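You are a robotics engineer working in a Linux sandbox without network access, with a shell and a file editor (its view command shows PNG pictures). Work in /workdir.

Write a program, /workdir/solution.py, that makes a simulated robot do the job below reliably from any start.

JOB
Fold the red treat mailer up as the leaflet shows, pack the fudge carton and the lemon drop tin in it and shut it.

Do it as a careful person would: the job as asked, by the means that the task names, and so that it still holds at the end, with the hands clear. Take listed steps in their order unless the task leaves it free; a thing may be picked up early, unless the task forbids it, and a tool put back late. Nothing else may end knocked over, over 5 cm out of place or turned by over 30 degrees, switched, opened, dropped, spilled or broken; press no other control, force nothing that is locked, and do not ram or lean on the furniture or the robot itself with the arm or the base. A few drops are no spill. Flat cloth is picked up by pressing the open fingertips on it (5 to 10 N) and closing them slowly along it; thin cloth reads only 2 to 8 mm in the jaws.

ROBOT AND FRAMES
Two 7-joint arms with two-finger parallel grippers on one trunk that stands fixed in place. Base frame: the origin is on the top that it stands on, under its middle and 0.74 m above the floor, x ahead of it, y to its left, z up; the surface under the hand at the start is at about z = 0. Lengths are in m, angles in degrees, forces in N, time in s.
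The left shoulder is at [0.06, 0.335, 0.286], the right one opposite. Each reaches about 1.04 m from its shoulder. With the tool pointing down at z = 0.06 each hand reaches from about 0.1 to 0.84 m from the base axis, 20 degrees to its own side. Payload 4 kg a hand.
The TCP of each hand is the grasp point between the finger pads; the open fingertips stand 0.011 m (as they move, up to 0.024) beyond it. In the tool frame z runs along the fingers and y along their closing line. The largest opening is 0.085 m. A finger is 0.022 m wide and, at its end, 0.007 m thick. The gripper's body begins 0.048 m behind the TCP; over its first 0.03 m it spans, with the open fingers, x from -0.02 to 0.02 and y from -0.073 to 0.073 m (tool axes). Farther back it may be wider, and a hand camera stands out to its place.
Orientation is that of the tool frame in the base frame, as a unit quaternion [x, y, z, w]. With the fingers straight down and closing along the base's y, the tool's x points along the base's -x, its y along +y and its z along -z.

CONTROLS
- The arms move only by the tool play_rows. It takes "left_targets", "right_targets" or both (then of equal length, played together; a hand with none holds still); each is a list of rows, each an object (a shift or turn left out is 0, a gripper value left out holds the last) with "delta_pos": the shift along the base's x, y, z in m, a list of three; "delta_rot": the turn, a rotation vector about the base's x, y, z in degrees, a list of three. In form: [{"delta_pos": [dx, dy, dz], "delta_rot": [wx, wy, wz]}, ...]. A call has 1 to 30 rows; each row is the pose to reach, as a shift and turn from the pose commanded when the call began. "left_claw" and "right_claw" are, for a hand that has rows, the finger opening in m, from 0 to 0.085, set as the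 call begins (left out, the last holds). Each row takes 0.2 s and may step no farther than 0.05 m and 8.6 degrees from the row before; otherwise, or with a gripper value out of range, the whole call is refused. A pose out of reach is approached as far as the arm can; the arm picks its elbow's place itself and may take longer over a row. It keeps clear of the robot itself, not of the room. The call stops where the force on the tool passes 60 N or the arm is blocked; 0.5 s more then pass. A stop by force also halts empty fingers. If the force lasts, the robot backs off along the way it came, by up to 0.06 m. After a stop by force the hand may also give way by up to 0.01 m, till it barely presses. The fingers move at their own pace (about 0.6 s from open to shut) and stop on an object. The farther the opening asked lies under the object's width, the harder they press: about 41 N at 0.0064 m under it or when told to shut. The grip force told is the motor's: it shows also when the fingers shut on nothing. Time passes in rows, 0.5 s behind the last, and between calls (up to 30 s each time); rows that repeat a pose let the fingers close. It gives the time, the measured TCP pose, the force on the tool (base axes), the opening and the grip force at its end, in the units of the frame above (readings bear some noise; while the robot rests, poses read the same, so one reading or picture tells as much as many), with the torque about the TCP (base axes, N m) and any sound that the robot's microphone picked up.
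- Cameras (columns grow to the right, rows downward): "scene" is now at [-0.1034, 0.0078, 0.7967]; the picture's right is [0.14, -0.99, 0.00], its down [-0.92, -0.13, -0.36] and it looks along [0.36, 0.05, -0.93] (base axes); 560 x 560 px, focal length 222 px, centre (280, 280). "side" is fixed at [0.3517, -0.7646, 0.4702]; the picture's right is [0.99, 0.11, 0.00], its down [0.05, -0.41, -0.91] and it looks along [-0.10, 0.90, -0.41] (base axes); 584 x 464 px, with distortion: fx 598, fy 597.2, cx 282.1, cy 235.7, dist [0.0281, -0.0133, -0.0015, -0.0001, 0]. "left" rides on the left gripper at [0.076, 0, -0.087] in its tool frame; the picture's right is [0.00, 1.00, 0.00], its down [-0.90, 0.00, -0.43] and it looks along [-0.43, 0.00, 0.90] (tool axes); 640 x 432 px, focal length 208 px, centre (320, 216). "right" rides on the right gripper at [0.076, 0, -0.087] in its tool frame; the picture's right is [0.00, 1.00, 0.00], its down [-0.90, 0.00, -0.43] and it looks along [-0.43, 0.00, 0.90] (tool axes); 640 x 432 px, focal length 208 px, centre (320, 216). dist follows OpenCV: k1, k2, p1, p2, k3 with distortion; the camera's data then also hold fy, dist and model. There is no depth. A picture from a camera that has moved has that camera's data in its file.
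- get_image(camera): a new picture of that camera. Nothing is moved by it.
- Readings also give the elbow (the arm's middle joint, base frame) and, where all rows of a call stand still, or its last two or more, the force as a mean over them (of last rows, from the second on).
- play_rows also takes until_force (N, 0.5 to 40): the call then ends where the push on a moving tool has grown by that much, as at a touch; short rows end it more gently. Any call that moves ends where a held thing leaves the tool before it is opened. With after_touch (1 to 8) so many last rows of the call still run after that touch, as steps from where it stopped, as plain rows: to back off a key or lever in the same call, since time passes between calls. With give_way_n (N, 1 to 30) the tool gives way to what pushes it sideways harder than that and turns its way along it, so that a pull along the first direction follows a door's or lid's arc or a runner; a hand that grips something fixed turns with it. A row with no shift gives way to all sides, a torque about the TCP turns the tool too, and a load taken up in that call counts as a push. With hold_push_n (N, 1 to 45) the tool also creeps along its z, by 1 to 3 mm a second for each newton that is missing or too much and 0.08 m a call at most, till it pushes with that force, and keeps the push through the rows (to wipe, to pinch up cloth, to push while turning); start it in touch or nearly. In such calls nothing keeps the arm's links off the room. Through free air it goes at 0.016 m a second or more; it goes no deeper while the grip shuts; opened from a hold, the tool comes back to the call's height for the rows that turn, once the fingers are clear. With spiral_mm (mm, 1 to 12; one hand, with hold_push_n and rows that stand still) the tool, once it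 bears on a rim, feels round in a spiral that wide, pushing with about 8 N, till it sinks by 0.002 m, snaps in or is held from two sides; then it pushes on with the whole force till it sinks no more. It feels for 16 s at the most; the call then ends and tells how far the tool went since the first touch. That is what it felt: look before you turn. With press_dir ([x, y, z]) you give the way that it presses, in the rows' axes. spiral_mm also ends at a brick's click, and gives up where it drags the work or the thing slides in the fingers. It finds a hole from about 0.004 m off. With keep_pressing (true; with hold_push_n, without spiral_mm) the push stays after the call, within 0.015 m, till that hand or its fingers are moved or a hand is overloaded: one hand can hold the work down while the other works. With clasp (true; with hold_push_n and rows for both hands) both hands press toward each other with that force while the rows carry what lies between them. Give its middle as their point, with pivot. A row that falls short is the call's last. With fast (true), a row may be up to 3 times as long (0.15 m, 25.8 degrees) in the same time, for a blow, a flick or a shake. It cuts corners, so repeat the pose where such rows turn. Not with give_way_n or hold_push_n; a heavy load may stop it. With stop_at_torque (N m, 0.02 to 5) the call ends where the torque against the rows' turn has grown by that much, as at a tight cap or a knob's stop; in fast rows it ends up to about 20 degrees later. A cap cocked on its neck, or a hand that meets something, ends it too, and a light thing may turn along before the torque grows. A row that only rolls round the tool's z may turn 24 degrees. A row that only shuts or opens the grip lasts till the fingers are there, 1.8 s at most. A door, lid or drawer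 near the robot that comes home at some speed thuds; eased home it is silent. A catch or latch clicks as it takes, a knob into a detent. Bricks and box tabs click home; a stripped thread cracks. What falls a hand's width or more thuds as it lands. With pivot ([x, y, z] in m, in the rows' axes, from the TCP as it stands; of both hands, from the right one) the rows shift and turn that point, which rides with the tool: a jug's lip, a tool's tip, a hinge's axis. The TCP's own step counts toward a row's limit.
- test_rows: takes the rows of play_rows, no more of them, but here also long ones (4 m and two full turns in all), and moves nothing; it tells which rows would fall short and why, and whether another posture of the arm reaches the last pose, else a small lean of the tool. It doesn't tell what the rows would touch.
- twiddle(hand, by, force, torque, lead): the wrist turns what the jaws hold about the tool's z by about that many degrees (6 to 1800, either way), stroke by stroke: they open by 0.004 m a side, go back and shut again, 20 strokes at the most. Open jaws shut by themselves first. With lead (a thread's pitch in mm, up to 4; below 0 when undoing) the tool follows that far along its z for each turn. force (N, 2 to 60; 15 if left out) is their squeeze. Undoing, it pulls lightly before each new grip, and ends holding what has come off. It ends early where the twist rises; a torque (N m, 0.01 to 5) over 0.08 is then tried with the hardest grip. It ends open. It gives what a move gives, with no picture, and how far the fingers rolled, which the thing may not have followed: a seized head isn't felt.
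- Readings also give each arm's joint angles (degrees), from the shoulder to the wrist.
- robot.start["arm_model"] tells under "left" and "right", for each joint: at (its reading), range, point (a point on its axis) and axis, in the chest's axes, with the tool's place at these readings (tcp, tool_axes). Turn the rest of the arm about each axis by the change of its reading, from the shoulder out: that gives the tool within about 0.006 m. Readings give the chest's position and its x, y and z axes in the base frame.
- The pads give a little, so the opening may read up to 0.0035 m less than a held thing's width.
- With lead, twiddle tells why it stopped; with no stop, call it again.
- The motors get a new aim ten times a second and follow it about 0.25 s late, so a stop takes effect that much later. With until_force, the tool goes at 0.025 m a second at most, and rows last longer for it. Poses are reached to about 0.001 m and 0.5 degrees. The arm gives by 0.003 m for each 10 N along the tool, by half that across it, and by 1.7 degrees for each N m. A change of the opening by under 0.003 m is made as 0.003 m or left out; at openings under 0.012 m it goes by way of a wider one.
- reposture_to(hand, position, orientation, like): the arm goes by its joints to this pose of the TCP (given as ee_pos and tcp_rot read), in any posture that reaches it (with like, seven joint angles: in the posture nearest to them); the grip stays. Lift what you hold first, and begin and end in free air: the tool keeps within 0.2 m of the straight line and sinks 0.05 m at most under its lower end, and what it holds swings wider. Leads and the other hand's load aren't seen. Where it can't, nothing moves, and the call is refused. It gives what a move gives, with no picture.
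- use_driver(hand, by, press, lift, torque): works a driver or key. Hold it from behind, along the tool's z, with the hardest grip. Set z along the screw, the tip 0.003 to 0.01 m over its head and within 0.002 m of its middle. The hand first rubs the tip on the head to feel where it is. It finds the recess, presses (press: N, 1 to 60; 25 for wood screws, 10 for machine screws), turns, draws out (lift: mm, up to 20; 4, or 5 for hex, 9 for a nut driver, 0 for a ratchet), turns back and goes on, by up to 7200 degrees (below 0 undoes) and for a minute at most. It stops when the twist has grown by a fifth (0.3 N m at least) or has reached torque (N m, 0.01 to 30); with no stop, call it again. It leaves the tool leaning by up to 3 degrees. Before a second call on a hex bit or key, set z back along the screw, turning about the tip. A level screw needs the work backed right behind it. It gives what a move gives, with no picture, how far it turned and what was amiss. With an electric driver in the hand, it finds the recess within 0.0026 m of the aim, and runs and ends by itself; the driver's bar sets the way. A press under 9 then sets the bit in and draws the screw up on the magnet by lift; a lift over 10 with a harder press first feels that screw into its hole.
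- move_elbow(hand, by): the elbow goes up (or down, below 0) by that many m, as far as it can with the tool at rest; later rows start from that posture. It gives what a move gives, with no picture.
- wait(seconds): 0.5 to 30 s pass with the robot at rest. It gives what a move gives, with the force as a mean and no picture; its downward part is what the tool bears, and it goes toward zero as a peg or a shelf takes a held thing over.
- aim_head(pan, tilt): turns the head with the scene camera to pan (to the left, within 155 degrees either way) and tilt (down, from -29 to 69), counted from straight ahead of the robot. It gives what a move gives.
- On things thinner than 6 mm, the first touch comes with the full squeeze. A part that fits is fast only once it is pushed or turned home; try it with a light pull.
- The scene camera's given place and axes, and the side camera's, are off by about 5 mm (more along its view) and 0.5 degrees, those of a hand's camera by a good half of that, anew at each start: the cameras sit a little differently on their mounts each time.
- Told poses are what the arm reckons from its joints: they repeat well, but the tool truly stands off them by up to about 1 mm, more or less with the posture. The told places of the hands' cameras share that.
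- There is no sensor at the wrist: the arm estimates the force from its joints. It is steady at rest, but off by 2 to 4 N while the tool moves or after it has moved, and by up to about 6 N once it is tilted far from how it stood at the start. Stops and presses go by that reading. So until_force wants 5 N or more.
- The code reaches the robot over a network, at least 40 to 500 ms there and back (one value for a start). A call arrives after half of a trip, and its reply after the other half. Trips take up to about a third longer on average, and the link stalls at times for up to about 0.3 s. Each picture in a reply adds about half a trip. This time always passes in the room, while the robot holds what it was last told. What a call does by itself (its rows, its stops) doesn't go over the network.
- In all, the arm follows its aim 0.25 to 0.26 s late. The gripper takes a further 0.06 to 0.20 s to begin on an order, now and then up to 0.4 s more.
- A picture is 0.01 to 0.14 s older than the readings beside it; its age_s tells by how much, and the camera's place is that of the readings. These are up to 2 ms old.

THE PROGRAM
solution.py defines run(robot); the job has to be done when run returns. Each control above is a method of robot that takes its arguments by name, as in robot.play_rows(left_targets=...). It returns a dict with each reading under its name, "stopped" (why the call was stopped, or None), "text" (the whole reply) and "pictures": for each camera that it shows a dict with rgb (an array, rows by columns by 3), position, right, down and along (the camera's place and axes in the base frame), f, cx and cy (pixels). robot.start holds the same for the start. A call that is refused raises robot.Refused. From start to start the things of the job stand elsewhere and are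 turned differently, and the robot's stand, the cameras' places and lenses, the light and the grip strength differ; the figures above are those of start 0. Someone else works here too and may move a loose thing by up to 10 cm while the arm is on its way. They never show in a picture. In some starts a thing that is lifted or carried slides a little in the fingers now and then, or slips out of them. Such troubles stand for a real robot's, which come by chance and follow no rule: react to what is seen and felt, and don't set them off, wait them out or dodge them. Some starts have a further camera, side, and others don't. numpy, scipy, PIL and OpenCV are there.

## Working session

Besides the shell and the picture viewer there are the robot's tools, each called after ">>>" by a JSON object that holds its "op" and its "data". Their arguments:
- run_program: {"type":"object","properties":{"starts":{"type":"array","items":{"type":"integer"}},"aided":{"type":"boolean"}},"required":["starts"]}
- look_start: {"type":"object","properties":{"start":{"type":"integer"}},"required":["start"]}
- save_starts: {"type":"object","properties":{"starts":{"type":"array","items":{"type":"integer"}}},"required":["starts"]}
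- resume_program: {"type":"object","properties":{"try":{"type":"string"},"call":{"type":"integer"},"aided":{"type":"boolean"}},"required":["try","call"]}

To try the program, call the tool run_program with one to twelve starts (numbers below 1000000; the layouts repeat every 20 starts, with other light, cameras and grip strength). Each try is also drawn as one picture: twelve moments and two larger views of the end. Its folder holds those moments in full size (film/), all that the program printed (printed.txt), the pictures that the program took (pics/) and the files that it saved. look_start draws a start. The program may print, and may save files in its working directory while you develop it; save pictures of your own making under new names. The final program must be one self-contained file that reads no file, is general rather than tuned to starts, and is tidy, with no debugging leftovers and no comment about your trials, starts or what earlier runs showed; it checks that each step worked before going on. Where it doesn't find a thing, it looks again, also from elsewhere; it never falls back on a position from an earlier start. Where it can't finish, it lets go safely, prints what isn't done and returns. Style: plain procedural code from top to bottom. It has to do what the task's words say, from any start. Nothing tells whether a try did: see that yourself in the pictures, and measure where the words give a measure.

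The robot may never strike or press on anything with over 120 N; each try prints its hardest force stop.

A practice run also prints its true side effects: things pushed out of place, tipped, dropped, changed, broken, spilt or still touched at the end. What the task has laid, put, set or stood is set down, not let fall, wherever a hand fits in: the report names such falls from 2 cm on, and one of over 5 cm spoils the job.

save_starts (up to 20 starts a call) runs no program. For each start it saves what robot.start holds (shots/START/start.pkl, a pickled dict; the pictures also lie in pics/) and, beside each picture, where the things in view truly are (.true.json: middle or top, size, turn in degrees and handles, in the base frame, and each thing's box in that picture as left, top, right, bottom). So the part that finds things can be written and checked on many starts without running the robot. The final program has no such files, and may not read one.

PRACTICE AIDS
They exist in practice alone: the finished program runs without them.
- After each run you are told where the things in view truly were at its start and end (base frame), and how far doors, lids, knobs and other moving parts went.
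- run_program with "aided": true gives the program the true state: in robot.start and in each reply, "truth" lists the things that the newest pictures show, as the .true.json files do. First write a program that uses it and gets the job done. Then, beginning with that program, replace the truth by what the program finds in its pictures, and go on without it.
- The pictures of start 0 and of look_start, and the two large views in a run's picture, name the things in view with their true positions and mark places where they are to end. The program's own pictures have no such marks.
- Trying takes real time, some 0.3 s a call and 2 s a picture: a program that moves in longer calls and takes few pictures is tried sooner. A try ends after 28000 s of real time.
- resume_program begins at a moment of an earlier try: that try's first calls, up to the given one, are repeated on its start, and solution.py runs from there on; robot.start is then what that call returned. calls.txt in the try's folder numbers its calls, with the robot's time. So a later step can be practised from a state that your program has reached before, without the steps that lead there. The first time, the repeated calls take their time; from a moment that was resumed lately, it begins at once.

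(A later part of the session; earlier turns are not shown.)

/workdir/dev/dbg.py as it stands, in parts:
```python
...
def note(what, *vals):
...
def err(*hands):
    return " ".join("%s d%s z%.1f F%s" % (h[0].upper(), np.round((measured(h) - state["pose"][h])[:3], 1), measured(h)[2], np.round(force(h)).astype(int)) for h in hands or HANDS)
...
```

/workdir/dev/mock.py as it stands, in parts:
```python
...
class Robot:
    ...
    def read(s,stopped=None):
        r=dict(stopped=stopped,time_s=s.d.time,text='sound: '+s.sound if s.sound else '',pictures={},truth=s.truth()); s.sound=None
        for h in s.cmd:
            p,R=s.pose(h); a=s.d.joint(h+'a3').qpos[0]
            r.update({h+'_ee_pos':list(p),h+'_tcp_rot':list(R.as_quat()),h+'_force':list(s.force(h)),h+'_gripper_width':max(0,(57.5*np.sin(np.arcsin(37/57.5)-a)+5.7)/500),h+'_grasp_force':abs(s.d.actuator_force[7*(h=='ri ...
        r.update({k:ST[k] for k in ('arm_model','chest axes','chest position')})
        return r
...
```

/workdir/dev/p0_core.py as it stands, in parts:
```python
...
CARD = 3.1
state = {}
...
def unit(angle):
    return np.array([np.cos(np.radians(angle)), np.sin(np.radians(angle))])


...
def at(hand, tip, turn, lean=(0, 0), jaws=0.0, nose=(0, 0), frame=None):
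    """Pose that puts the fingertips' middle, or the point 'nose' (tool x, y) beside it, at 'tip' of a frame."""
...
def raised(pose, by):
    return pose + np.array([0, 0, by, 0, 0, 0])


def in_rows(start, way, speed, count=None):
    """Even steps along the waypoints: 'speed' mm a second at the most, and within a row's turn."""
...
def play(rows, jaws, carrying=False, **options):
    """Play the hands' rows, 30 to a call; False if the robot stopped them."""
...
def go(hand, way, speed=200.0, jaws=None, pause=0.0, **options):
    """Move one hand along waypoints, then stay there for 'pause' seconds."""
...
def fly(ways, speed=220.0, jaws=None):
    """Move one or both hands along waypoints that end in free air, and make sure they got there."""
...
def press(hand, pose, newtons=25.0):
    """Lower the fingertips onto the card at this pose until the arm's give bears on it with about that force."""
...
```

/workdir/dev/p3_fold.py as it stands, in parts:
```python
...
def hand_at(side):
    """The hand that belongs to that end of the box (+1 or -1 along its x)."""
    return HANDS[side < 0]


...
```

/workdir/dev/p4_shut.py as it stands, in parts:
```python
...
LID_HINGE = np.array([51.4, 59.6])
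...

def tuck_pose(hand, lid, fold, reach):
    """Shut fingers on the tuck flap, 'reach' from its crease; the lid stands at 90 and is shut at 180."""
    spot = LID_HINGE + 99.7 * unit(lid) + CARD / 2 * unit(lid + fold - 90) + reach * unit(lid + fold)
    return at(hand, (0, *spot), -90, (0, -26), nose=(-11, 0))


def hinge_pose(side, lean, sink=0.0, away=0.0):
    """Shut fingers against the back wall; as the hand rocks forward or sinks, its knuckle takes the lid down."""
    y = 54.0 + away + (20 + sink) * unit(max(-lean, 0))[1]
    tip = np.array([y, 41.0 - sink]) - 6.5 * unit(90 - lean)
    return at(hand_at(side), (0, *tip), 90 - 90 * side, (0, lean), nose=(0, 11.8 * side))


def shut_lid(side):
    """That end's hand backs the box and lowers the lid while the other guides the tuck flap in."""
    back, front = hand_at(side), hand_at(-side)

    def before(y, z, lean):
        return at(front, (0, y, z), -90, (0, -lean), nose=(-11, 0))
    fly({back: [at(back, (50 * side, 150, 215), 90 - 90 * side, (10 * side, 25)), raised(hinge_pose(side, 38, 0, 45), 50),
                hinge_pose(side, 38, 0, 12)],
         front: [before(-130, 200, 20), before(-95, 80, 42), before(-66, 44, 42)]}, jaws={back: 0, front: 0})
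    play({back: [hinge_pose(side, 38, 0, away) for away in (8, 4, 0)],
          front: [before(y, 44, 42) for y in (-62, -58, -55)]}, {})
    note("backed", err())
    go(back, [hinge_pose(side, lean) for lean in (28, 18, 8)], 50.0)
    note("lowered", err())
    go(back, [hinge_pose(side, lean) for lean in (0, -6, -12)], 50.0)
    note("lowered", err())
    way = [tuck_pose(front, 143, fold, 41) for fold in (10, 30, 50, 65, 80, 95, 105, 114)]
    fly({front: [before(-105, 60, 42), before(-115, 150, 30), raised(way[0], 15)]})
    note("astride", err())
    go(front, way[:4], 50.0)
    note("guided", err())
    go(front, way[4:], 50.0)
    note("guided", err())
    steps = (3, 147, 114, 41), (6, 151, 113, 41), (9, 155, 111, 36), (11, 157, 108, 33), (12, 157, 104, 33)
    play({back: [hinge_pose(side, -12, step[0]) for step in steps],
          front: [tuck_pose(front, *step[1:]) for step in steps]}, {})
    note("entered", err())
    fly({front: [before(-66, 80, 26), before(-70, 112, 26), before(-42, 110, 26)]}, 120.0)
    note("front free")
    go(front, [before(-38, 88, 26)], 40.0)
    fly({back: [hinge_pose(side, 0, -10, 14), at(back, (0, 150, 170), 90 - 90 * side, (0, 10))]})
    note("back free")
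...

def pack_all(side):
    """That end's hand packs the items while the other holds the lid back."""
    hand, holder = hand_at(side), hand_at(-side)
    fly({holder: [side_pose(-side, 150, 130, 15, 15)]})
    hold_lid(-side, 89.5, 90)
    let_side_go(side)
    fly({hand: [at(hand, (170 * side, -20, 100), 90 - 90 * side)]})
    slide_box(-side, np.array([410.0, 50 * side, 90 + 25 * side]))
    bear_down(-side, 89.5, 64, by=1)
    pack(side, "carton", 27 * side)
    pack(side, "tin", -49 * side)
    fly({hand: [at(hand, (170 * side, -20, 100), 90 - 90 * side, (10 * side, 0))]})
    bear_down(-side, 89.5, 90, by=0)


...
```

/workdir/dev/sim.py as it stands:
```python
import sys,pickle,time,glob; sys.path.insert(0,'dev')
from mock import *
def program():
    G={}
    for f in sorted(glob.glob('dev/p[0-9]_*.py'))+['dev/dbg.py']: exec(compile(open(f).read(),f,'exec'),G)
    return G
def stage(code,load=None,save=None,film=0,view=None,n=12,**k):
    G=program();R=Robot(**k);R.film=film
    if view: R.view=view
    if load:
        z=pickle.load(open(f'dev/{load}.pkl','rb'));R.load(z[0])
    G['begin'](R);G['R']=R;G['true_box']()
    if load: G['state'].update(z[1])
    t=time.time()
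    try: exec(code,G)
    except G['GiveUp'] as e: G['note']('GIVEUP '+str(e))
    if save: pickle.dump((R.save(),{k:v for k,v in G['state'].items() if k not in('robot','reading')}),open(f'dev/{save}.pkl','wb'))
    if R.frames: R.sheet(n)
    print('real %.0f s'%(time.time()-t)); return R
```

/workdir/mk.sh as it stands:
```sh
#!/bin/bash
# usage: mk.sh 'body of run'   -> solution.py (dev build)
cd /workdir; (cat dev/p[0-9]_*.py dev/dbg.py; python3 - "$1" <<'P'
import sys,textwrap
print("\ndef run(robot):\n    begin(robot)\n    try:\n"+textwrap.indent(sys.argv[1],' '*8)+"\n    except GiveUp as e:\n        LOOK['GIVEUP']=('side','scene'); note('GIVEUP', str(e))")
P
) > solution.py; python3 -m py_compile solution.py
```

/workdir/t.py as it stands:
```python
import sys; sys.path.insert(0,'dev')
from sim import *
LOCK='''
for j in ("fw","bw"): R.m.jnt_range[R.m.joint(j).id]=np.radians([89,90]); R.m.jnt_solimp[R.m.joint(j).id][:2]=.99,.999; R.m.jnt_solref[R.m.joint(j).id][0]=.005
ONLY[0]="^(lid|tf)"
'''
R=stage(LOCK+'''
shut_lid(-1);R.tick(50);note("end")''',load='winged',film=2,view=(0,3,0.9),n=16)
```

>>> {"op": "resume_program", "data": {"try": "053_start13", "call": 256, "aided": true}}

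```text
start 13: the program ran to its end; ended at 481 s after 41 calls; force stops 0; side effects: none; picture: runs/058_start13/film.png
truly, at the start (base frame, m): red treat mailer middle [0.36, -0.087, 0.002], turned -29.0 degrees; fudge carton middle [0.44, -0.376, 0.009], turned -93.0 degrees; red treat mailer inside top [0.362, -0.084, 0.003], turned -29.0 degrees; lemon drop tin middle [0.256, -0.338, 0.009], turned -63.0 degrees; red treat mailer back wall middle [0.399, -0.017, 0.002], turned to -0.0 degrees (shut 90.0, open 0.0); red treat mailer front wall middle [0.321, -0.157, 0.002], turned to 0.0 degrees (shut 90.0, open 0.0); red treat mailer left back ear middle [0.3, 0.037, 0.002], turned to 0.0 degrees (shut 90.0, open 0.0); red treat mailer left outer wall middle [0.253, -0.027, 0.002], turned to -0.0 degrees (shut 90.0, open 0.0); red treat mailer right back ear middle [0.497, -0.073, 0.002], turned to 0.0 degrees (shut 90.0, open 0.0); red treat mailer lid middle [0.438, 0.052, 0.002], turned to -0.0 degrees (shut 90.0, open 0.0); red treat mailer right outer wall middle [0.467, -0.147, 0.002], turned to -0.0 degrees (shut 90.0, open 0.0); red treat mailer left wall top middle [0.225, -0.011, 0.002], turned to -0.0 degrees (shut 90.0, open 0.0); red treat mailer left front ear middle [0.223, -0.101, 0.002], turned to -0.0 degrees (shut 90.0, open 0.0); red treat mailer left lid wing middle [0.348, 0.103, 0.002], turned to 0.0 degrees (shut 90.0, open 0.0); red treat mailer right front ear middle [0.419, -0.211, 0.002], turned to -0.0 degrees (shut 90.0, open 0.0); red treat mailer right wall top middle [0.495, -0.163, 0.002], turned to -0.0 degrees (shut 90.0, open 0.0)
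truly, at the end (base frame, m): red treat mailer middle [0.392, -0.046, 0.002], turned 180.0 degrees; fudge carton middle [0.419, -0.06, 0.012], turned -2.0 degrees; red treat mailer front wall middle [0.393, 0.005, 0.03], turned to 89.4 degrees (shut 90.0, open 0.0); red treat mailer tuck flap middle [0.393, -0.016, 0.141], turned to 59.3 degrees (shut 90.0, open 0.0); red treat mailer lid middle [0.392, -0.069, 0.101], turned to 32.4 degrees (shut 90.0, open 0.0); red treat mailer left front ear middle [0.483, -0.018, 0.029], turned to 89.4 degrees (shut 90.0, open 0.0); red treat mailer left lid wing middle [0.474, -0.052, 0.09], turned to 90.0 degrees (shut 90.0, open 0.0); red treat mailer left wall top middle [0.483, -0.047, 0.059], turned to 91.8 degrees (shut 90.0, open 0.0); red treat mailer right lid wing middle [0.31, -0.051, 0.09], turned to 90.3 degrees (shut 90.0, open 0.0); red treat mailer right wall top middle [0.302, -0.046, 0.059], turned to 93.3 degrees (shut 90.0, open 0.0); red treat mailer left inner wall middle [0.479, -0.047, 0.031], turned to 87.5 degrees (shut 90.0, open 0.0); red treat mailer left outer wall middle [0.486, -0.047, 0.031], turned to 89.5 degrees (shut 90.0, open 0.0); red treat mailer right outer wall middle [0.299, -0.046, 0.031], turned to 89.5 degrees (shut 90.0, open 0.0); red treat mailer back wall middle [0.392, -0.097, 0.031], turned to 91.1 degrees (shut 90.0, open 0.0); red treat mailer left back ear middle [0.482, -0.076, 0.029], turned to 89.4 degrees (shut 90.0, open 0.0); mailer leaflet middle [0.694, -0.149, 0.133], turned -90.0 degrees
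truly, parts that move: red treat mailer back wall turns from 90 (shut) to 0 (open) degrees: -0 at the start, -0 to 91.3 on the way, 91.1 at the end; red treat mailer front wall turns from 90 (shut) to 0 (open) degrees: 0 at the start, 0 to 90.7 on the way, 89.4 at the end; red treat mailer left back ear turns from 90 (shut) to 0 (open) degrees: 0 at the start, 0 to 89.5 on the way, 89.4 at the end; red treat mailer left outer wall turns from 90 (shut) to 0 (open) degrees: -0 at the start, -0 to 89.5 on the way, 89.5 at the end; red treat mailer right back ear turns from 90 (shut) to 0 (open) degrees: 0 at the start, 0 to 0 on the way, 0 at the end; red treat mailer lid turns from 90 (shut) to 0 (open) degrees: -0 at the start, -1.2 to 61 on the way, 32.4 at the end; red treat mailer right outer wall turns from 90 (shut) to 0 (open) degrees: -0 at the start, -0 to 89.5 on the way, 89.5 at the end; red treat mailer left wall top turns from 90 (shut) to 0 (open) degrees: -0 at the start, -0 to 91.8 on the way, 91.8 at the end
 451 slid  | elb L[11 64] R[-9 54] q7 -83 -3
 454 turned  | elb L[11 64] R[-9 52] q7 -83 -15
 459 backed L d[-0.3  1.5  0.6] z55.1 F[1 1 0] R d[-0.2  0.1 -0. ] z47.5 F[ 0 -2  2] | off 1.0 2.0 0.0 tilt 0 fw=90 tf=18 | elb L[20 58] R[-26  60] q7 -15 73
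 461 lowered L d[0.  2.3 0.4] z54.9 F[ 2  3 -1] R d[ 0.4 -0.8  1.1] z57.8 F[ 0 -4  1] | off 1.0 -4.0 -1.0 tilt 1 fw=90 lid=22 | elb L[20 58] R[-13  62] q7 -15 14
 462 lowered L d[-0.2  1.9  0.7] z55.2 F[2 2 0] R d[0.3 0.3 1.5] z62.1 F[ 2 -2  3] | off 2.0 -4.0 -1.0 tilt 0 fw=91 lid=46 tf=18 | elb L[20 58] R[-3 57] q7 -15 -11
 464 astride L d[-0.1  0.3 -0.2] z171.2 F[-1  2  0] R d[-0.3  0.4  0.2] z60.8 F[ 2 -1  3] | off 2.0 -4.0 -1.0 tilt 0 fw=91 lid=47 tf=18 | elb L[18 66] R[-3 57] q7 -63 -11
 466 guided L d[-0.1  1.2  0.1] z118.6 F[2 1 3] R d[-0.2  0.3 -0.7] z59.9 F[ 2 -1  2] | off 2.0 1.0 -1.0 tilt 0 fw=91 lid=52 tf=63 | elb L[16 64] R[-3 56] q7 -51 -11
 468 guided L d[-0.1  2.   0.5] z97.3 F[-1  4  2] R d[-0.1 -0.2 -0.3] z60.3 F[ 3 -4  2] | off 2.0 2.0 -1.0 tilt 0 fw=91 lid=52 tf=109 | elb L[14 63] R[-3 56] q7 -50 -11
 470 entered L d[-0.1  1.2 -0.1] z82.9 F[ 2 -1 -1] R d[0.6 0.5 6.4] z55.0 F[-1 -4 16] | off 2.0 3.0 -1.0 tilt 0 fw=89 lid=59 tf=105 | elb L[14 62] R[-3 57] q7 -46 -10
 472 front free  | off 2.0 3.0 -1.0 tilt 0 fw=89 lid=59 tf=105 | elb L[15 64] R[-3 57] q7 -56 -10
 475 back free  | off 2.0 18.0 0.0 tilt 0 fw=89 lid=54 tf=84 | elb L[14 63] R[-22  68] q7 -52 9
 481 GIVEUP the left hand finds nothing to press on | off 3.0 31.0 0.0 tilt 0 fw=89 lid=32 tf=59 | elb L[ 3 57] R[-22  68] q7 -89 9
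```

```bash
cd /workdir && tail -41 runs/058_start13/calls.txt | grep play | tr '\n' ';'; python3 - <<'P'
s=open('dev/p4_shut.py').read()
s=s.replace('y = 54.0 + away + (20 + sink) * unit(max(-lean, 0))[1]','y = np.interp(lean, [0, 30], [52.5, 54.0]) + away + (20 + sink) * unit(max(-lean, 0))[1]')
s=s.replace('(10, 30, 50, 65, 80, 95, 105, 114)','(10, 30, 50, 65, 80, 95, 108, 122)')
s=s.replace('(3, 147, 114, 41), (6, 151, 113, 41), (9, 155, 111, 36), (11, 157, 108, 33), (12, 157, 104, 33)','(3, 147, 122, 41), (6, 151, 121, 41), (9, 155, 119, 36), (11, 157, 116, 33), (12, 157, 108, 33)')
open('dev/p4_shut.py','w').write(s)
P
./mk.sh 'state["box"]=np.array([395.,-15,180]); state["clicks"]=0; ONLY[0]="^(lid|tf|fw)"; side=-1; ELB[0]=0
for n in ("tucked","backed","lowered","astride","guided","entered","front free","back free","home","shut","end"): LOOK[n]=("side","scene")
shut_lid(-1); robot.wait(seconds=10); note("end")'
```

```text
257 445.2 s play_rows;258 450.6 s play_rows;259 451.7 s play_rows;260 453.5 s play_rows;261 454.5 s play_rows;262 457.6 s play_rows;263 458.8 s play_rows;266 460.7 s play_rows;269 462.0 s play_rows;272 464.2 s play_rows;275 466.5 s play_rows;278 468.5 s play_rows;281 470.2 s play_rows;284 471.9 s play_rows;287 473.2 s play_rows;288 475.0 s play_rows;291 476.5 s play_rows;292 478.4 s play_rows;293 479.2 s play_rows;294 480.0 s play_rows;295 480.7 s play_rows;
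```

>>> {"op": "resume_program", "data": {"try": "058_start13", "call": 261, "aided": true}}

```text
start 13: the program ran to its end; ended at 481 s after 36 calls; force stops 0; side effects: treat box flap is still touched; picture: runs/059_start13/film.png
truly, at the start (base frame, m): red treat mailer middle [0.36, -0.087, 0.002], turned -29.0 degrees; fudge carton middle [0.44, -0.376, 0.009], turned -93.0 degrees; red treat mailer inside top [0.362, -0.084, 0.003], turned -29.0 degrees; lemon drop tin middle [0.256, -0.338, 0.009], turned -63.0 degrees; red treat mailer back wall middle [0.399, -0.017, 0.002], turned to -0.0 degrees (shut 90.0, open 0.0); red treat mailer front wall middle [0.321, -0.157, 0.002], turned to 0.0 degrees (shut 90.0, open 0.0); red treat mailer left back ear middle [0.3, 0.037, 0.002], turned to 0.0 degrees (shut 90.0, open 0.0); red treat mailer left outer wall middle [0.253, -0.027, 0.002], turned to -0.0 degrees (shut 90.0, open 0.0); red treat mailer right back ear middle [0.497, -0.073, 0.002], turned to 0.0 degrees (shut 90.0, open 0.0); red treat mailer lid middle [0.438, 0.052, 0.002], turned to -0.0 degrees (shut 90.0, open 0.0); red treat mailer right outer wall middle [0.467, -0.147, 0.002], turned to -0.0 degrees (shut 90.0, open 0.0); red treat mailer left wall top middle [0.225, -0.011, 0.002], turned to -0.0 degrees (shut 90.0, open 0.0); red treat mailer left front ear middle [0.223, -0.101, 0.002], turned to -0.0 degrees (shut 90.0, open 0.0); red treat mailer left lid wing middle [0.348, 0.103, 0.002], turned to 0.0 degrees (shut 90.0, open 0.0); red treat mailer right front ear middle [0.419, -0.211, 0.002], turned to -0.0 degrees (shut 90.0, open 0.0); red treat mailer right wall top middle [0.495, -0.163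, 0.002], turned to -0.0 degrees (shut 90.0, open 0.0)
truly, at the end (base frame, m): red treat mailer middle [0.393, -0.049, 0.002], turned -180.0 degrees; fudge carton middle [0.42, -0.061, 0.012], turned 0.0 degrees; red treat mailer front wall middle [0.392, 0.002, 0.03], turned to 90.6 degrees (shut 90.0, open 0.0); red treat mailer tuck flap middle [0.392, -0.014, 0.133], turned to 65.1 degrees (shut 90.0, open 0.0); red treat mailer lid middle [0.393, -0.069, 0.099], turned to 36.4 degrees (shut 90.0, open 0.0); red treat mailer left front ear middle [0.483, -0.02, 0.029], turned to 89.4 degrees (shut 90.0, open 0.0); red treat mailer left lid wing middle [0.475, -0.052, 0.087], turned to 90.0 degrees (shut 90.0, open 0.0); red treat mailer left wall top middle [0.483, -0.048, 0.059], turned to 91.8 degrees (shut 90.0, open 0.0); red treat mailer right lid wing middle [0.311, -0.053, 0.087], turned to 90.3 degrees (shut 90.0, open 0.0); red treat mailer left inner wall middle [0.479, -0.048, 0.031], turned to 87.5 degrees (shut 90.0, open 0.0); red treat mailer right wall top middle [0.302, -0.049, 0.059], turned to 93.3 degrees (shut 90.0, open 0.0); red treat mailer left outer wall middle [0.486, -0.048, 0.031], turned to 89.5 degrees (shut 90.0, open 0.0); red treat mailer right outer wall middle [0.299, -0.049, 0.031], turned to 89.5 degrees (shut 90.0, open 0.0); red treat mailer back wall middle [0.393, -0.1, 0.031], turned to 90.7 degrees (shut 90.0, open 0.0); red treat mailer left back ear middle [0.483, -0.077, 0.029], turned to 89.4 degrees (shut 90.0, open 0.0); mailer leaflet middle [0.694, -0.149, 0.133], turned -90.0 degrees
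truly, parts that move: red treat mailer back wall turns from 90 (shut) to 0 (open) degrees: -0 at the start, -0 to 91.3 on the way, 90.7 at the end; red treat mailer front wall turns from 90 (shut) to 0 (open) degrees: 0 at the start, 0 to 90.9 on the way, 90.6 at the end; red treat mailer left back ear turns from 90 (shut) to 0 (open) degrees: 0 at the start, 0 to 89.5 on the way, 89.4 at the end; red treat mailer left outer wall turns from 90 (shut) to 0 (open) degrees: -0 at the start, -0 to 89.5 on the way, 89.5 at the end; red treat mailer right back ear turns from 90 (shut) to 0 (open) degrees: 0 at the start, 0 to 0 on the way, 0 at the end; red treat mailer lid turns from 90 (shut) to 0 (open) degrees: -0 at the start, -1.2 to 68.1 on the way, 36.4 at the end; red treat mailer right outer wall turns from 90 (shut) to 0 (open) degrees: -0 at the start, -0 to 89.5 on the way, 89.5 at the end; red treat mailer left wall top turns from 90 (shut) to 0 (open) degrees: -0 at the start, -0 to 91.8 on the way, 91.8 at the end
 459 backed L d[-0.3  0.2  0.6] z55.1 F[3 1 0] R d[0.3 0.4 0.2] z47.7 F[ 1 -2  1] | off 1.0 2.0 0.0 tilt 0 fw=90 tf=18
 461 lowered L d[0.1 1.6 0.4] z54.9 F[2 4 0] R d[ 1.3 -0.3  2.6] z59.3 F[ 0 -4  1] | off 1.0 -3.0 0.0 tilt 1 fw=91 lid=22
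 462 lowered L d[0.  0.7 0.9] z55.4 F[2 4 0] R d[ 1.1 -0.6  1.2] z61.8 F[ 2 -3  4] | off 1.0 -3.0 0.0 tilt 0 fw=91 lid=47 tf=18
 464 astride L d[ 0.2 -0.2  0.3] z171.7 F[-1  2  0] R d[0.4 0.5 1. ] z61.6 F[ 2 -1  4] | off 2.0 -4.0 0.0 tilt 0 fw=91 lid=46 tf=18
 466 guided L d[0.2 0.4 0.8] z119.3 F[2 1 3] R d[0.2 0.3 0.2] z60.8 F[ 1 -1  1] | off 2.0 -1.0 0.0 tilt 0 fw=91 lid=52 tf=64
 469 guided L d[0.1 1.3 0.7] z96.4 F[0 5 2] R d[ 0.3 -0.2  0.4] z61.0 F[ 2 -4  1] | off 2.0 1.0 -1.0 tilt 0 fw=91 lid=52 tf=120
 470 entered L d[-0.1  1.3  0.3] z82.9 F[-1  1 -1] R d[1.1 1.2 7.4] z56.0 F[ 0 -5 18] | off 2.0 1.0 -1.0 tilt 0 fw=91 lid=57 tf=108
 472 front free  | off 2.0 1.0 -1.0 tilt 0 fw=91 lid=58 tf=63
 475 back free  | off 2.0 14.0 0.0 tilt 0 fw=91 lid=62 tf=78
 481 GIVEUP the left hand finds nothing to press on | off 2.0 34.0 0.0 tilt 0 fw=91 lid=36 tf=65
```

```bash
cd /workdir && python3 - <<'P'
s=open('dev/p4_shut.py').read()
a=s.index('def tuck_pose'); b=s.index('def pack_all')
s=s[:a]+'''def tuck_pose(hand, lid, fold, reach):
    """Shut fingers on the tuck flap, 'reach' from its crease; the lid stands at 90 and is shut at 180."""
    spot = LID_HINGE + 99.7 * unit(lid) + CARD / 2 * unit(lid + fold - 90) + reach * unit(lid + fold)
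    return at(hand, (0, *spot), -90, (0, -np.interp(fold, [30, 100], [28, 42])), nose=(-11, 0))


def hinge_pose(side, lean, away=0.0):
    """Shut fingers against the back wall; as the hand rocks forward, its knuckle takes the lid down."""
    y = np.interp(lean, [0, 30], [52.5, 54.0]) + away + 21 * np.tan(np.radians(max(-lean, 0)))
    tip = np.array([y, 40.0]) - 6.5 * unit(90 - lean)
    return at(hand_at(side), (0, *tip), 90 - 90 * side, (0, lean), nose=(0, 11.8 * side))


def shut_lid(side):
    """That end's hand backs the box and lowers the lid while the other guides the tuck flap in."""
    back, front = hand_at(side), hand_at(-side)

    def before(y, z, lean=42):
        return at(front, (0, y, z), -90, (0, -lean), nose=(-11, 0))
    fly({back: [at(back, (50 * side, 150, 215), 90 - 90 * side, (10 * side, 25)), raised(hinge_pose(side, 38, 45), 50),
                hinge_pose(side, 38, 12)],
         front: [before(-130, 200, 20), before(-95, 80), before(-66, 44)]}, jaws={back: 0, front: 0})
    play({back: [hinge_pose(side, 38, away) for away in (8, 4, 0)], front: [before(y, 44) for y in (-62, -58, -54)]}, {})
    note("backed", err())
    go(back, [hinge_pose(side, lean) for lean in (28, 18, 8, 0, -6, -13)], 50.0)
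    note("lowered", err())
    way = [tuck_pose(front, 142, fold, 40) for fold in (10, 30, 50, 65, 80, 95, 108, 119)]
    fly({front: [before(-100, 60), before(-115, 150, 30), raised(way[0], 15)]})
    go(front, way, 50.0)
    note("guided", err())
    steps = (-17, 146, 119, 37), (-21, 150, 118, 33), (-25, 154, 116, 27), (-28, 157, 114, 23), (-28, 157, 114, 23)
    play({back: [hinge_pose(side, step[0]) for step in steps],
          front: [tuck_pose(front, *step[1:]) for step in steps]}, {})
    note("entered", err())
    fly({front: [before(-62, 80), before(-68, 106), before(-42, 104)]}, 120.0)
    note("front free")
    go(front, [before(-41, 88)], 40.0)
    fly({back: [hinge_pose(side, -10, 3), raised(hinge_pose(side, 0, 14), 15), at(back, (0, 150, 170), 90 - 90 * side, (0, 10))]})
    note("back free")
    go(front, [at(front, (0, -46, 72), -90)], 40.0)
    press(front, at(front, (0, -46, 60.5), -90), 12)
    go(front, [state["pose"][front]], pause=6.0)
    note("home", err())
    fly({front: [at(front, (0, -46, 110), -90), at(front, (0, -140, 190), -90)]})
    note("shut")


'''+s[b:]
open('dev/p4_shut.py','w').write(s)
P
python3 t.py | cut -c1-200; ./mk.sh 'state["box"]=np.array([395.,-15,180]); state["clicks"]=0; ONLY[0]="^(lid|tf|fw)"; side=-1; ELB[0]=0
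for n in ("tucked","backed","lowered","astride","guided","entered","front free","back free","home","shut","end"): LOOK[n]=("side","scene")
shut_lid(-1); robot.wait(seconds=10); note("end")'
```

```text
 448 backed L d[-0.3  0.2 -0.4] z54.0 F[0 0 0] R d[ 0.1 -0.  -1.2] z45.3 F[0 0 0] | off 0.9 -0.1 0.0 tilt 0 lid=3 tf=20 || 
 451 lowered L d[-0.2  1.8  0. ] z54.5 F[0 6 1] R d[ 0.1 -1.1 -0.5] z59.2 F[ 0 -6  3] | off 0.9 -2.9 0.0 tilt 0 lid=54 tf=20 || Rcoupb~lid:1 Rfolb~lid:4
 457 guided L d[-0.3  2.   0.4] z92.6 F[0 7 2] R d[ 0.1 -1.  -0.6] z59.1 F[ 0 -5  3] | off 0.8 -1.9 0.0 tilt 0 lid=58 tf=120 || Rfolb~lid:3 Rcoupb~lid:1
 458 entered L d[-0.3  1.4 -1.4] z84.6 F[ 0  6 -5] R d[ 0.1 -0.   3.6] z64.6 F[ 0 -4 18] | off 0.8 -1.8 0.0 tilt 0 lid=66 tf=113 || Rfolb~lid:7 Rcoupb~lid:4
 460 front free  | off 0.8 -1.9 0.0 tilt 0 lid=72 tf=101 || Rcoupb~lid:3 Rfolb~lid:8
 464 back free  | off 0.8 0.5 0.1 tilt 0 lid=77 tf=99 || Rfolb~lid:6 Rbkb~bw:2
 467 GIVEUP the left hand was stopped: force  | off 0.6 5.4 0.0 tilt 1 lid=80 tf=97 || 
real 5 s
```

```bash
cd /workdir && python3 - <<'P'
s=open('dev/p4_shut.py').read()
a=s.index('''    fly({front: [before(-62, 80)'''); b=s.index('def pack_all')
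s=s[:a]+'''    fly({front: [before(-62, 80), before(-66, 112), before(-40, 114)]}, 120.0)
    note("front free")
    go(front, [before(-36, 98)], 40.0)
    way = in_rows(state["pose"][front], [before(-37, 88, 30), at(front, (0, -47, 72), -90)], 100.0, 10)
    play({front: way, back: [hinge_pose(side, lean) for lean in np.linspace(-26, 20, 10)]}, {})
    note("back free")
    press(front, at(front, (0, -47, 60.5), -90), 12)
    go(front, [state["pose"][front]], pause=6.0)
    note("home", err())
    fly({front: [at(front, (0, -47, 110), -90), at(front, (0, -140, 190), -90)],
         back: [hinge_pose(side, 20, 20), at(back, (0, 150, 170), 90 - 90 * side, (0, 10))]})
    note("shut")


'''+s[b:]
open('dev/p4_shut.py','w').write(s)
P
python3 t.py | cut -c1-200 | tail -4; ./mk.sh 'state["box"]=np.array([395.,-15,180]); state["clicks"]=0; ONLY[0]="^(lid|tf|fw)"; side=-1; ELB[0]=0
for n in ("tucked","backed","lowered","astride","guided","entered","front free","back free","home","shut","end"): LOOK[n]=("side","scene")
shut_lid(-1); robot.wait(seconds=10); note("end")'
```

```text
 460 front free  | off 0.8 -1.9 0.0 tilt 0 lid=72 tf=101 || Rcoupb~lid:3 Rfolb~lid:8
 464 back free  | off 0.8 -1.5 0.0 tilt 0 lid=80 tf=98 || Rfolb~lid:6 Rbkb~bw:1
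 465 GIVEUP the left hand was stopped: force  | off 0.8 -1.4 0.0 tilt 1 lid=80 tf=97 || 
real 4 s
```

>>> {"op": "resume_program", "data": {"try": "058_start13", "call": 261, "aided": true}}

```text
start 13: the program ran to its end; ended at 497 s after 34 calls; force stops 0; side effects: none; picture: runs/060_start13/film.png
truly, at the start (base frame, m): red treat mailer middle [0.36, -0.087, 0.002], turned -29.0 degrees; fudge carton middle [0.44, -0.376, 0.009], turned -93.0 degrees; red treat mailer inside top [0.362, -0.084, 0.003], turned -29.0 degrees; lemon drop tin middle [0.256, -0.338, 0.009], turned -63.0 degrees; red treat mailer back wall middle [0.399, -0.017, 0.002], turned to -0.0 degrees (shut 90.0, open 0.0); red treat mailer front wall middle [0.321, -0.157, 0.002], turned to 0.0 degrees (shut 90.0, open 0.0); red treat mailer left back ear middle [0.3, 0.037, 0.002], turned to 0.0 degrees (shut 90.0, open 0.0); red treat mailer left outer wall middle [0.253, -0.027, 0.002], turned to -0.0 degrees (shut 90.0, open 0.0); red treat mailer right back ear middle [0.497, -0.073, 0.002], turned to 0.0 degrees (shut 90.0, open 0.0); red treat mailer lid middle [0.438, 0.052, 0.002], turned to -0.0 degrees (shut 90.0, open 0.0); red treat mailer right outer wall middle [0.467, -0.147, 0.002], turned to -0.0 degrees (shut 90.0, open 0.0); red treat mailer left wall top middle [0.225, -0.011, 0.002], turned to -0.0 degrees (shut 90.0, open 0.0); red treat mailer left front ear middle [0.223, -0.101, 0.002], turned to -0.0 degrees (shut 90.0, open 0.0); red treat mailer left lid wing middle [0.348, 0.103, 0.002], turned to 0.0 degrees (shut 90.0, open 0.0); red treat mailer right front ear middle [0.419, -0.211, 0.002], turned to -0.0 degrees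 (shut 90.0, open 0.0); red treat mailer right wall top middle [0.495, -0.163, 0.002], turned to -0.0 degrees (shut 90.0, open 0.0)
truly, at the end (base frame, m): red treat mailer middle [0.394, -0.015, 0.002], turned 180.0 degrees; fudge carton middle [0.421, -0.03, 0.012], turned -2.0 degrees; lemon drop tin middle [0.344, -0.02, 0.012], turned -63.0 degrees; red treat mailer back wall middle [0.394, -0.066, 0.031], turned to 91.2 degrees (shut 90.0, open 0.0); red treat mailer front wall middle [0.394, 0.037, 0.03], turned to 89.3 degrees (shut 90.0, open 0.0); red treat mailer tuck flap middle [0.394, 0.034, 0.029], turned to 88.1 degrees (shut 90.0, open 0.0); red treat mailer lid middle [0.394, -0.016, 0.057], turned to 91.5 degrees (shut 90.0, open 0.0); red treat mailer left wall top middle [0.484, -0.016, 0.059], turned to 91.7 degrees (shut 90.0, open 0.0); red treat mailer right wall top middle [0.304, -0.015, 0.059], turned to 93.2 degrees (shut 90.0, open 0.0); red treat mailer left back ear middle [0.484, -0.044, 0.029], turned to 89.4 degrees (shut 90.0, open 0.0); red treat mailer left lid wing middle [0.476, -0.017, 0.036], turned to 90.0 degrees (shut 90.0, open 0.0); red treat mailer right lid wing middle [0.312, -0.016, 0.036], turned to 90.3 degrees (shut 90.0, open 0.0); red treat mailer left inner wall middle [0.48, -0.016, 0.031], turned to 87.6 degrees (shut 90.0, open 0.0); red treat mailer right inner wall middle [0.308, -0.015, 0.031], turned to 86.1 degrees (shut 90.0, open 0.0); red treat mailer left outer wall middle [0.488, -0.016, 0.031], turned to 89.5 degrees (shut 90.0, open 0.0); red treat mailer right outer wall middle [0.3, -0.015, 0.031], turned to 89.5 degrees (shut 90.0, open 0.0)
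truly, parts that move: red treat mailer back wall turns from 90 (shut) to 0 (open) degrees: -0 at the start, -0 to 91.3 on the way, 91.2 at the end; red treat mailer front wall turns from 90 (shut) to 0 (open) degrees: 0 at the start, 0 to 90.9 on the way, 89.3 at the end; red treat mailer left back ear turns from 90 (shut) to 0 (open) degrees: 0 at the start, 0 to 89.5 on the way, 89.4 at the end; red treat mailer left outer wall turns from 90 (shut) to 0 (open) degrees: -0 at the start, -0 to 89.5 on the way, 89.5 at the end; red treat mailer right back ear turns from 90 (shut) to 0 (open) degrees: 0 at the start, 0 to 0 on the way, 0 at the end; red treat mailer lid turns from 90 (shut) to 0 (open) degrees: -0 at the start, -0 to 91.5 on the way, 91.5 at the end; red treat mailer right outer wall turns from 90 (shut) to 0 (open) degrees: -0 at the start, -0 to 89.5 on the way, 89.5 at the end; red treat mailer left wall top turns from 90 (shut) to 0 (open) degrees: -0 at the start, -0 to 91.8 on the way, 91.7 at the end
 459 backed L d[-0.3 -0.3 -0.5] z54.0 F[ 0  2 -1] R d[ 0.   0.5 -0.1] z46.4 F[ 1 -2  2] | off 1.0 2.0 0.0 tilt 0 fw=90
 461 lowered L d[-0.2  0.7  0.7] z55.2 F[-1  4  0] R d[ 1.  -0.3  1.9] z61.6 F[ 3 -2  2] | off 1.0 -2.0 0.0 tilt 1 fw=91 lid=48 tf=18
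 467 guided L d[0.8 2.  1. ] z93.2 F[2 6 3] R d[ 0.2 -0.6  0.7] z60.4 F[ 1 -3  3] | off 1.0 2.0 0.0 tilt 0 fw=91 lid=52 tf=115
 469 entered L d[-0.2  1.8 -1.3] z84.7 F[1 4 1] R d[1.2 0.2 3.8] z64.8 F[ 2 -4  8] | off 1.0 3.0 0.0 tilt 0 fw=91 lid=65 tf=106
 470 front free  | off 1.0 3.0 0.0 tilt 0 fw=89 lid=65 tf=105
 474 back free  | off 1.0 0.0 0.0 tilt 0 fw=89 lid=82 tf=97
 484 home L d[0.3 0.7 5.2] z80.4 F[-2  0 12] R d[0.5 0.3 0.3] z52.7 F[-1 -1 -1] | off 1.0 0.0 0.0 tilt 0 fw=89 lid=92 tf=88
 486 shut  | off 1.0 0.0 0.0 tilt 0 fw=89 lid=92 tf=88
 486 end  | off 1.0 0.0 0.0 tilt 0 fw=89 lid=92 tf=88
```

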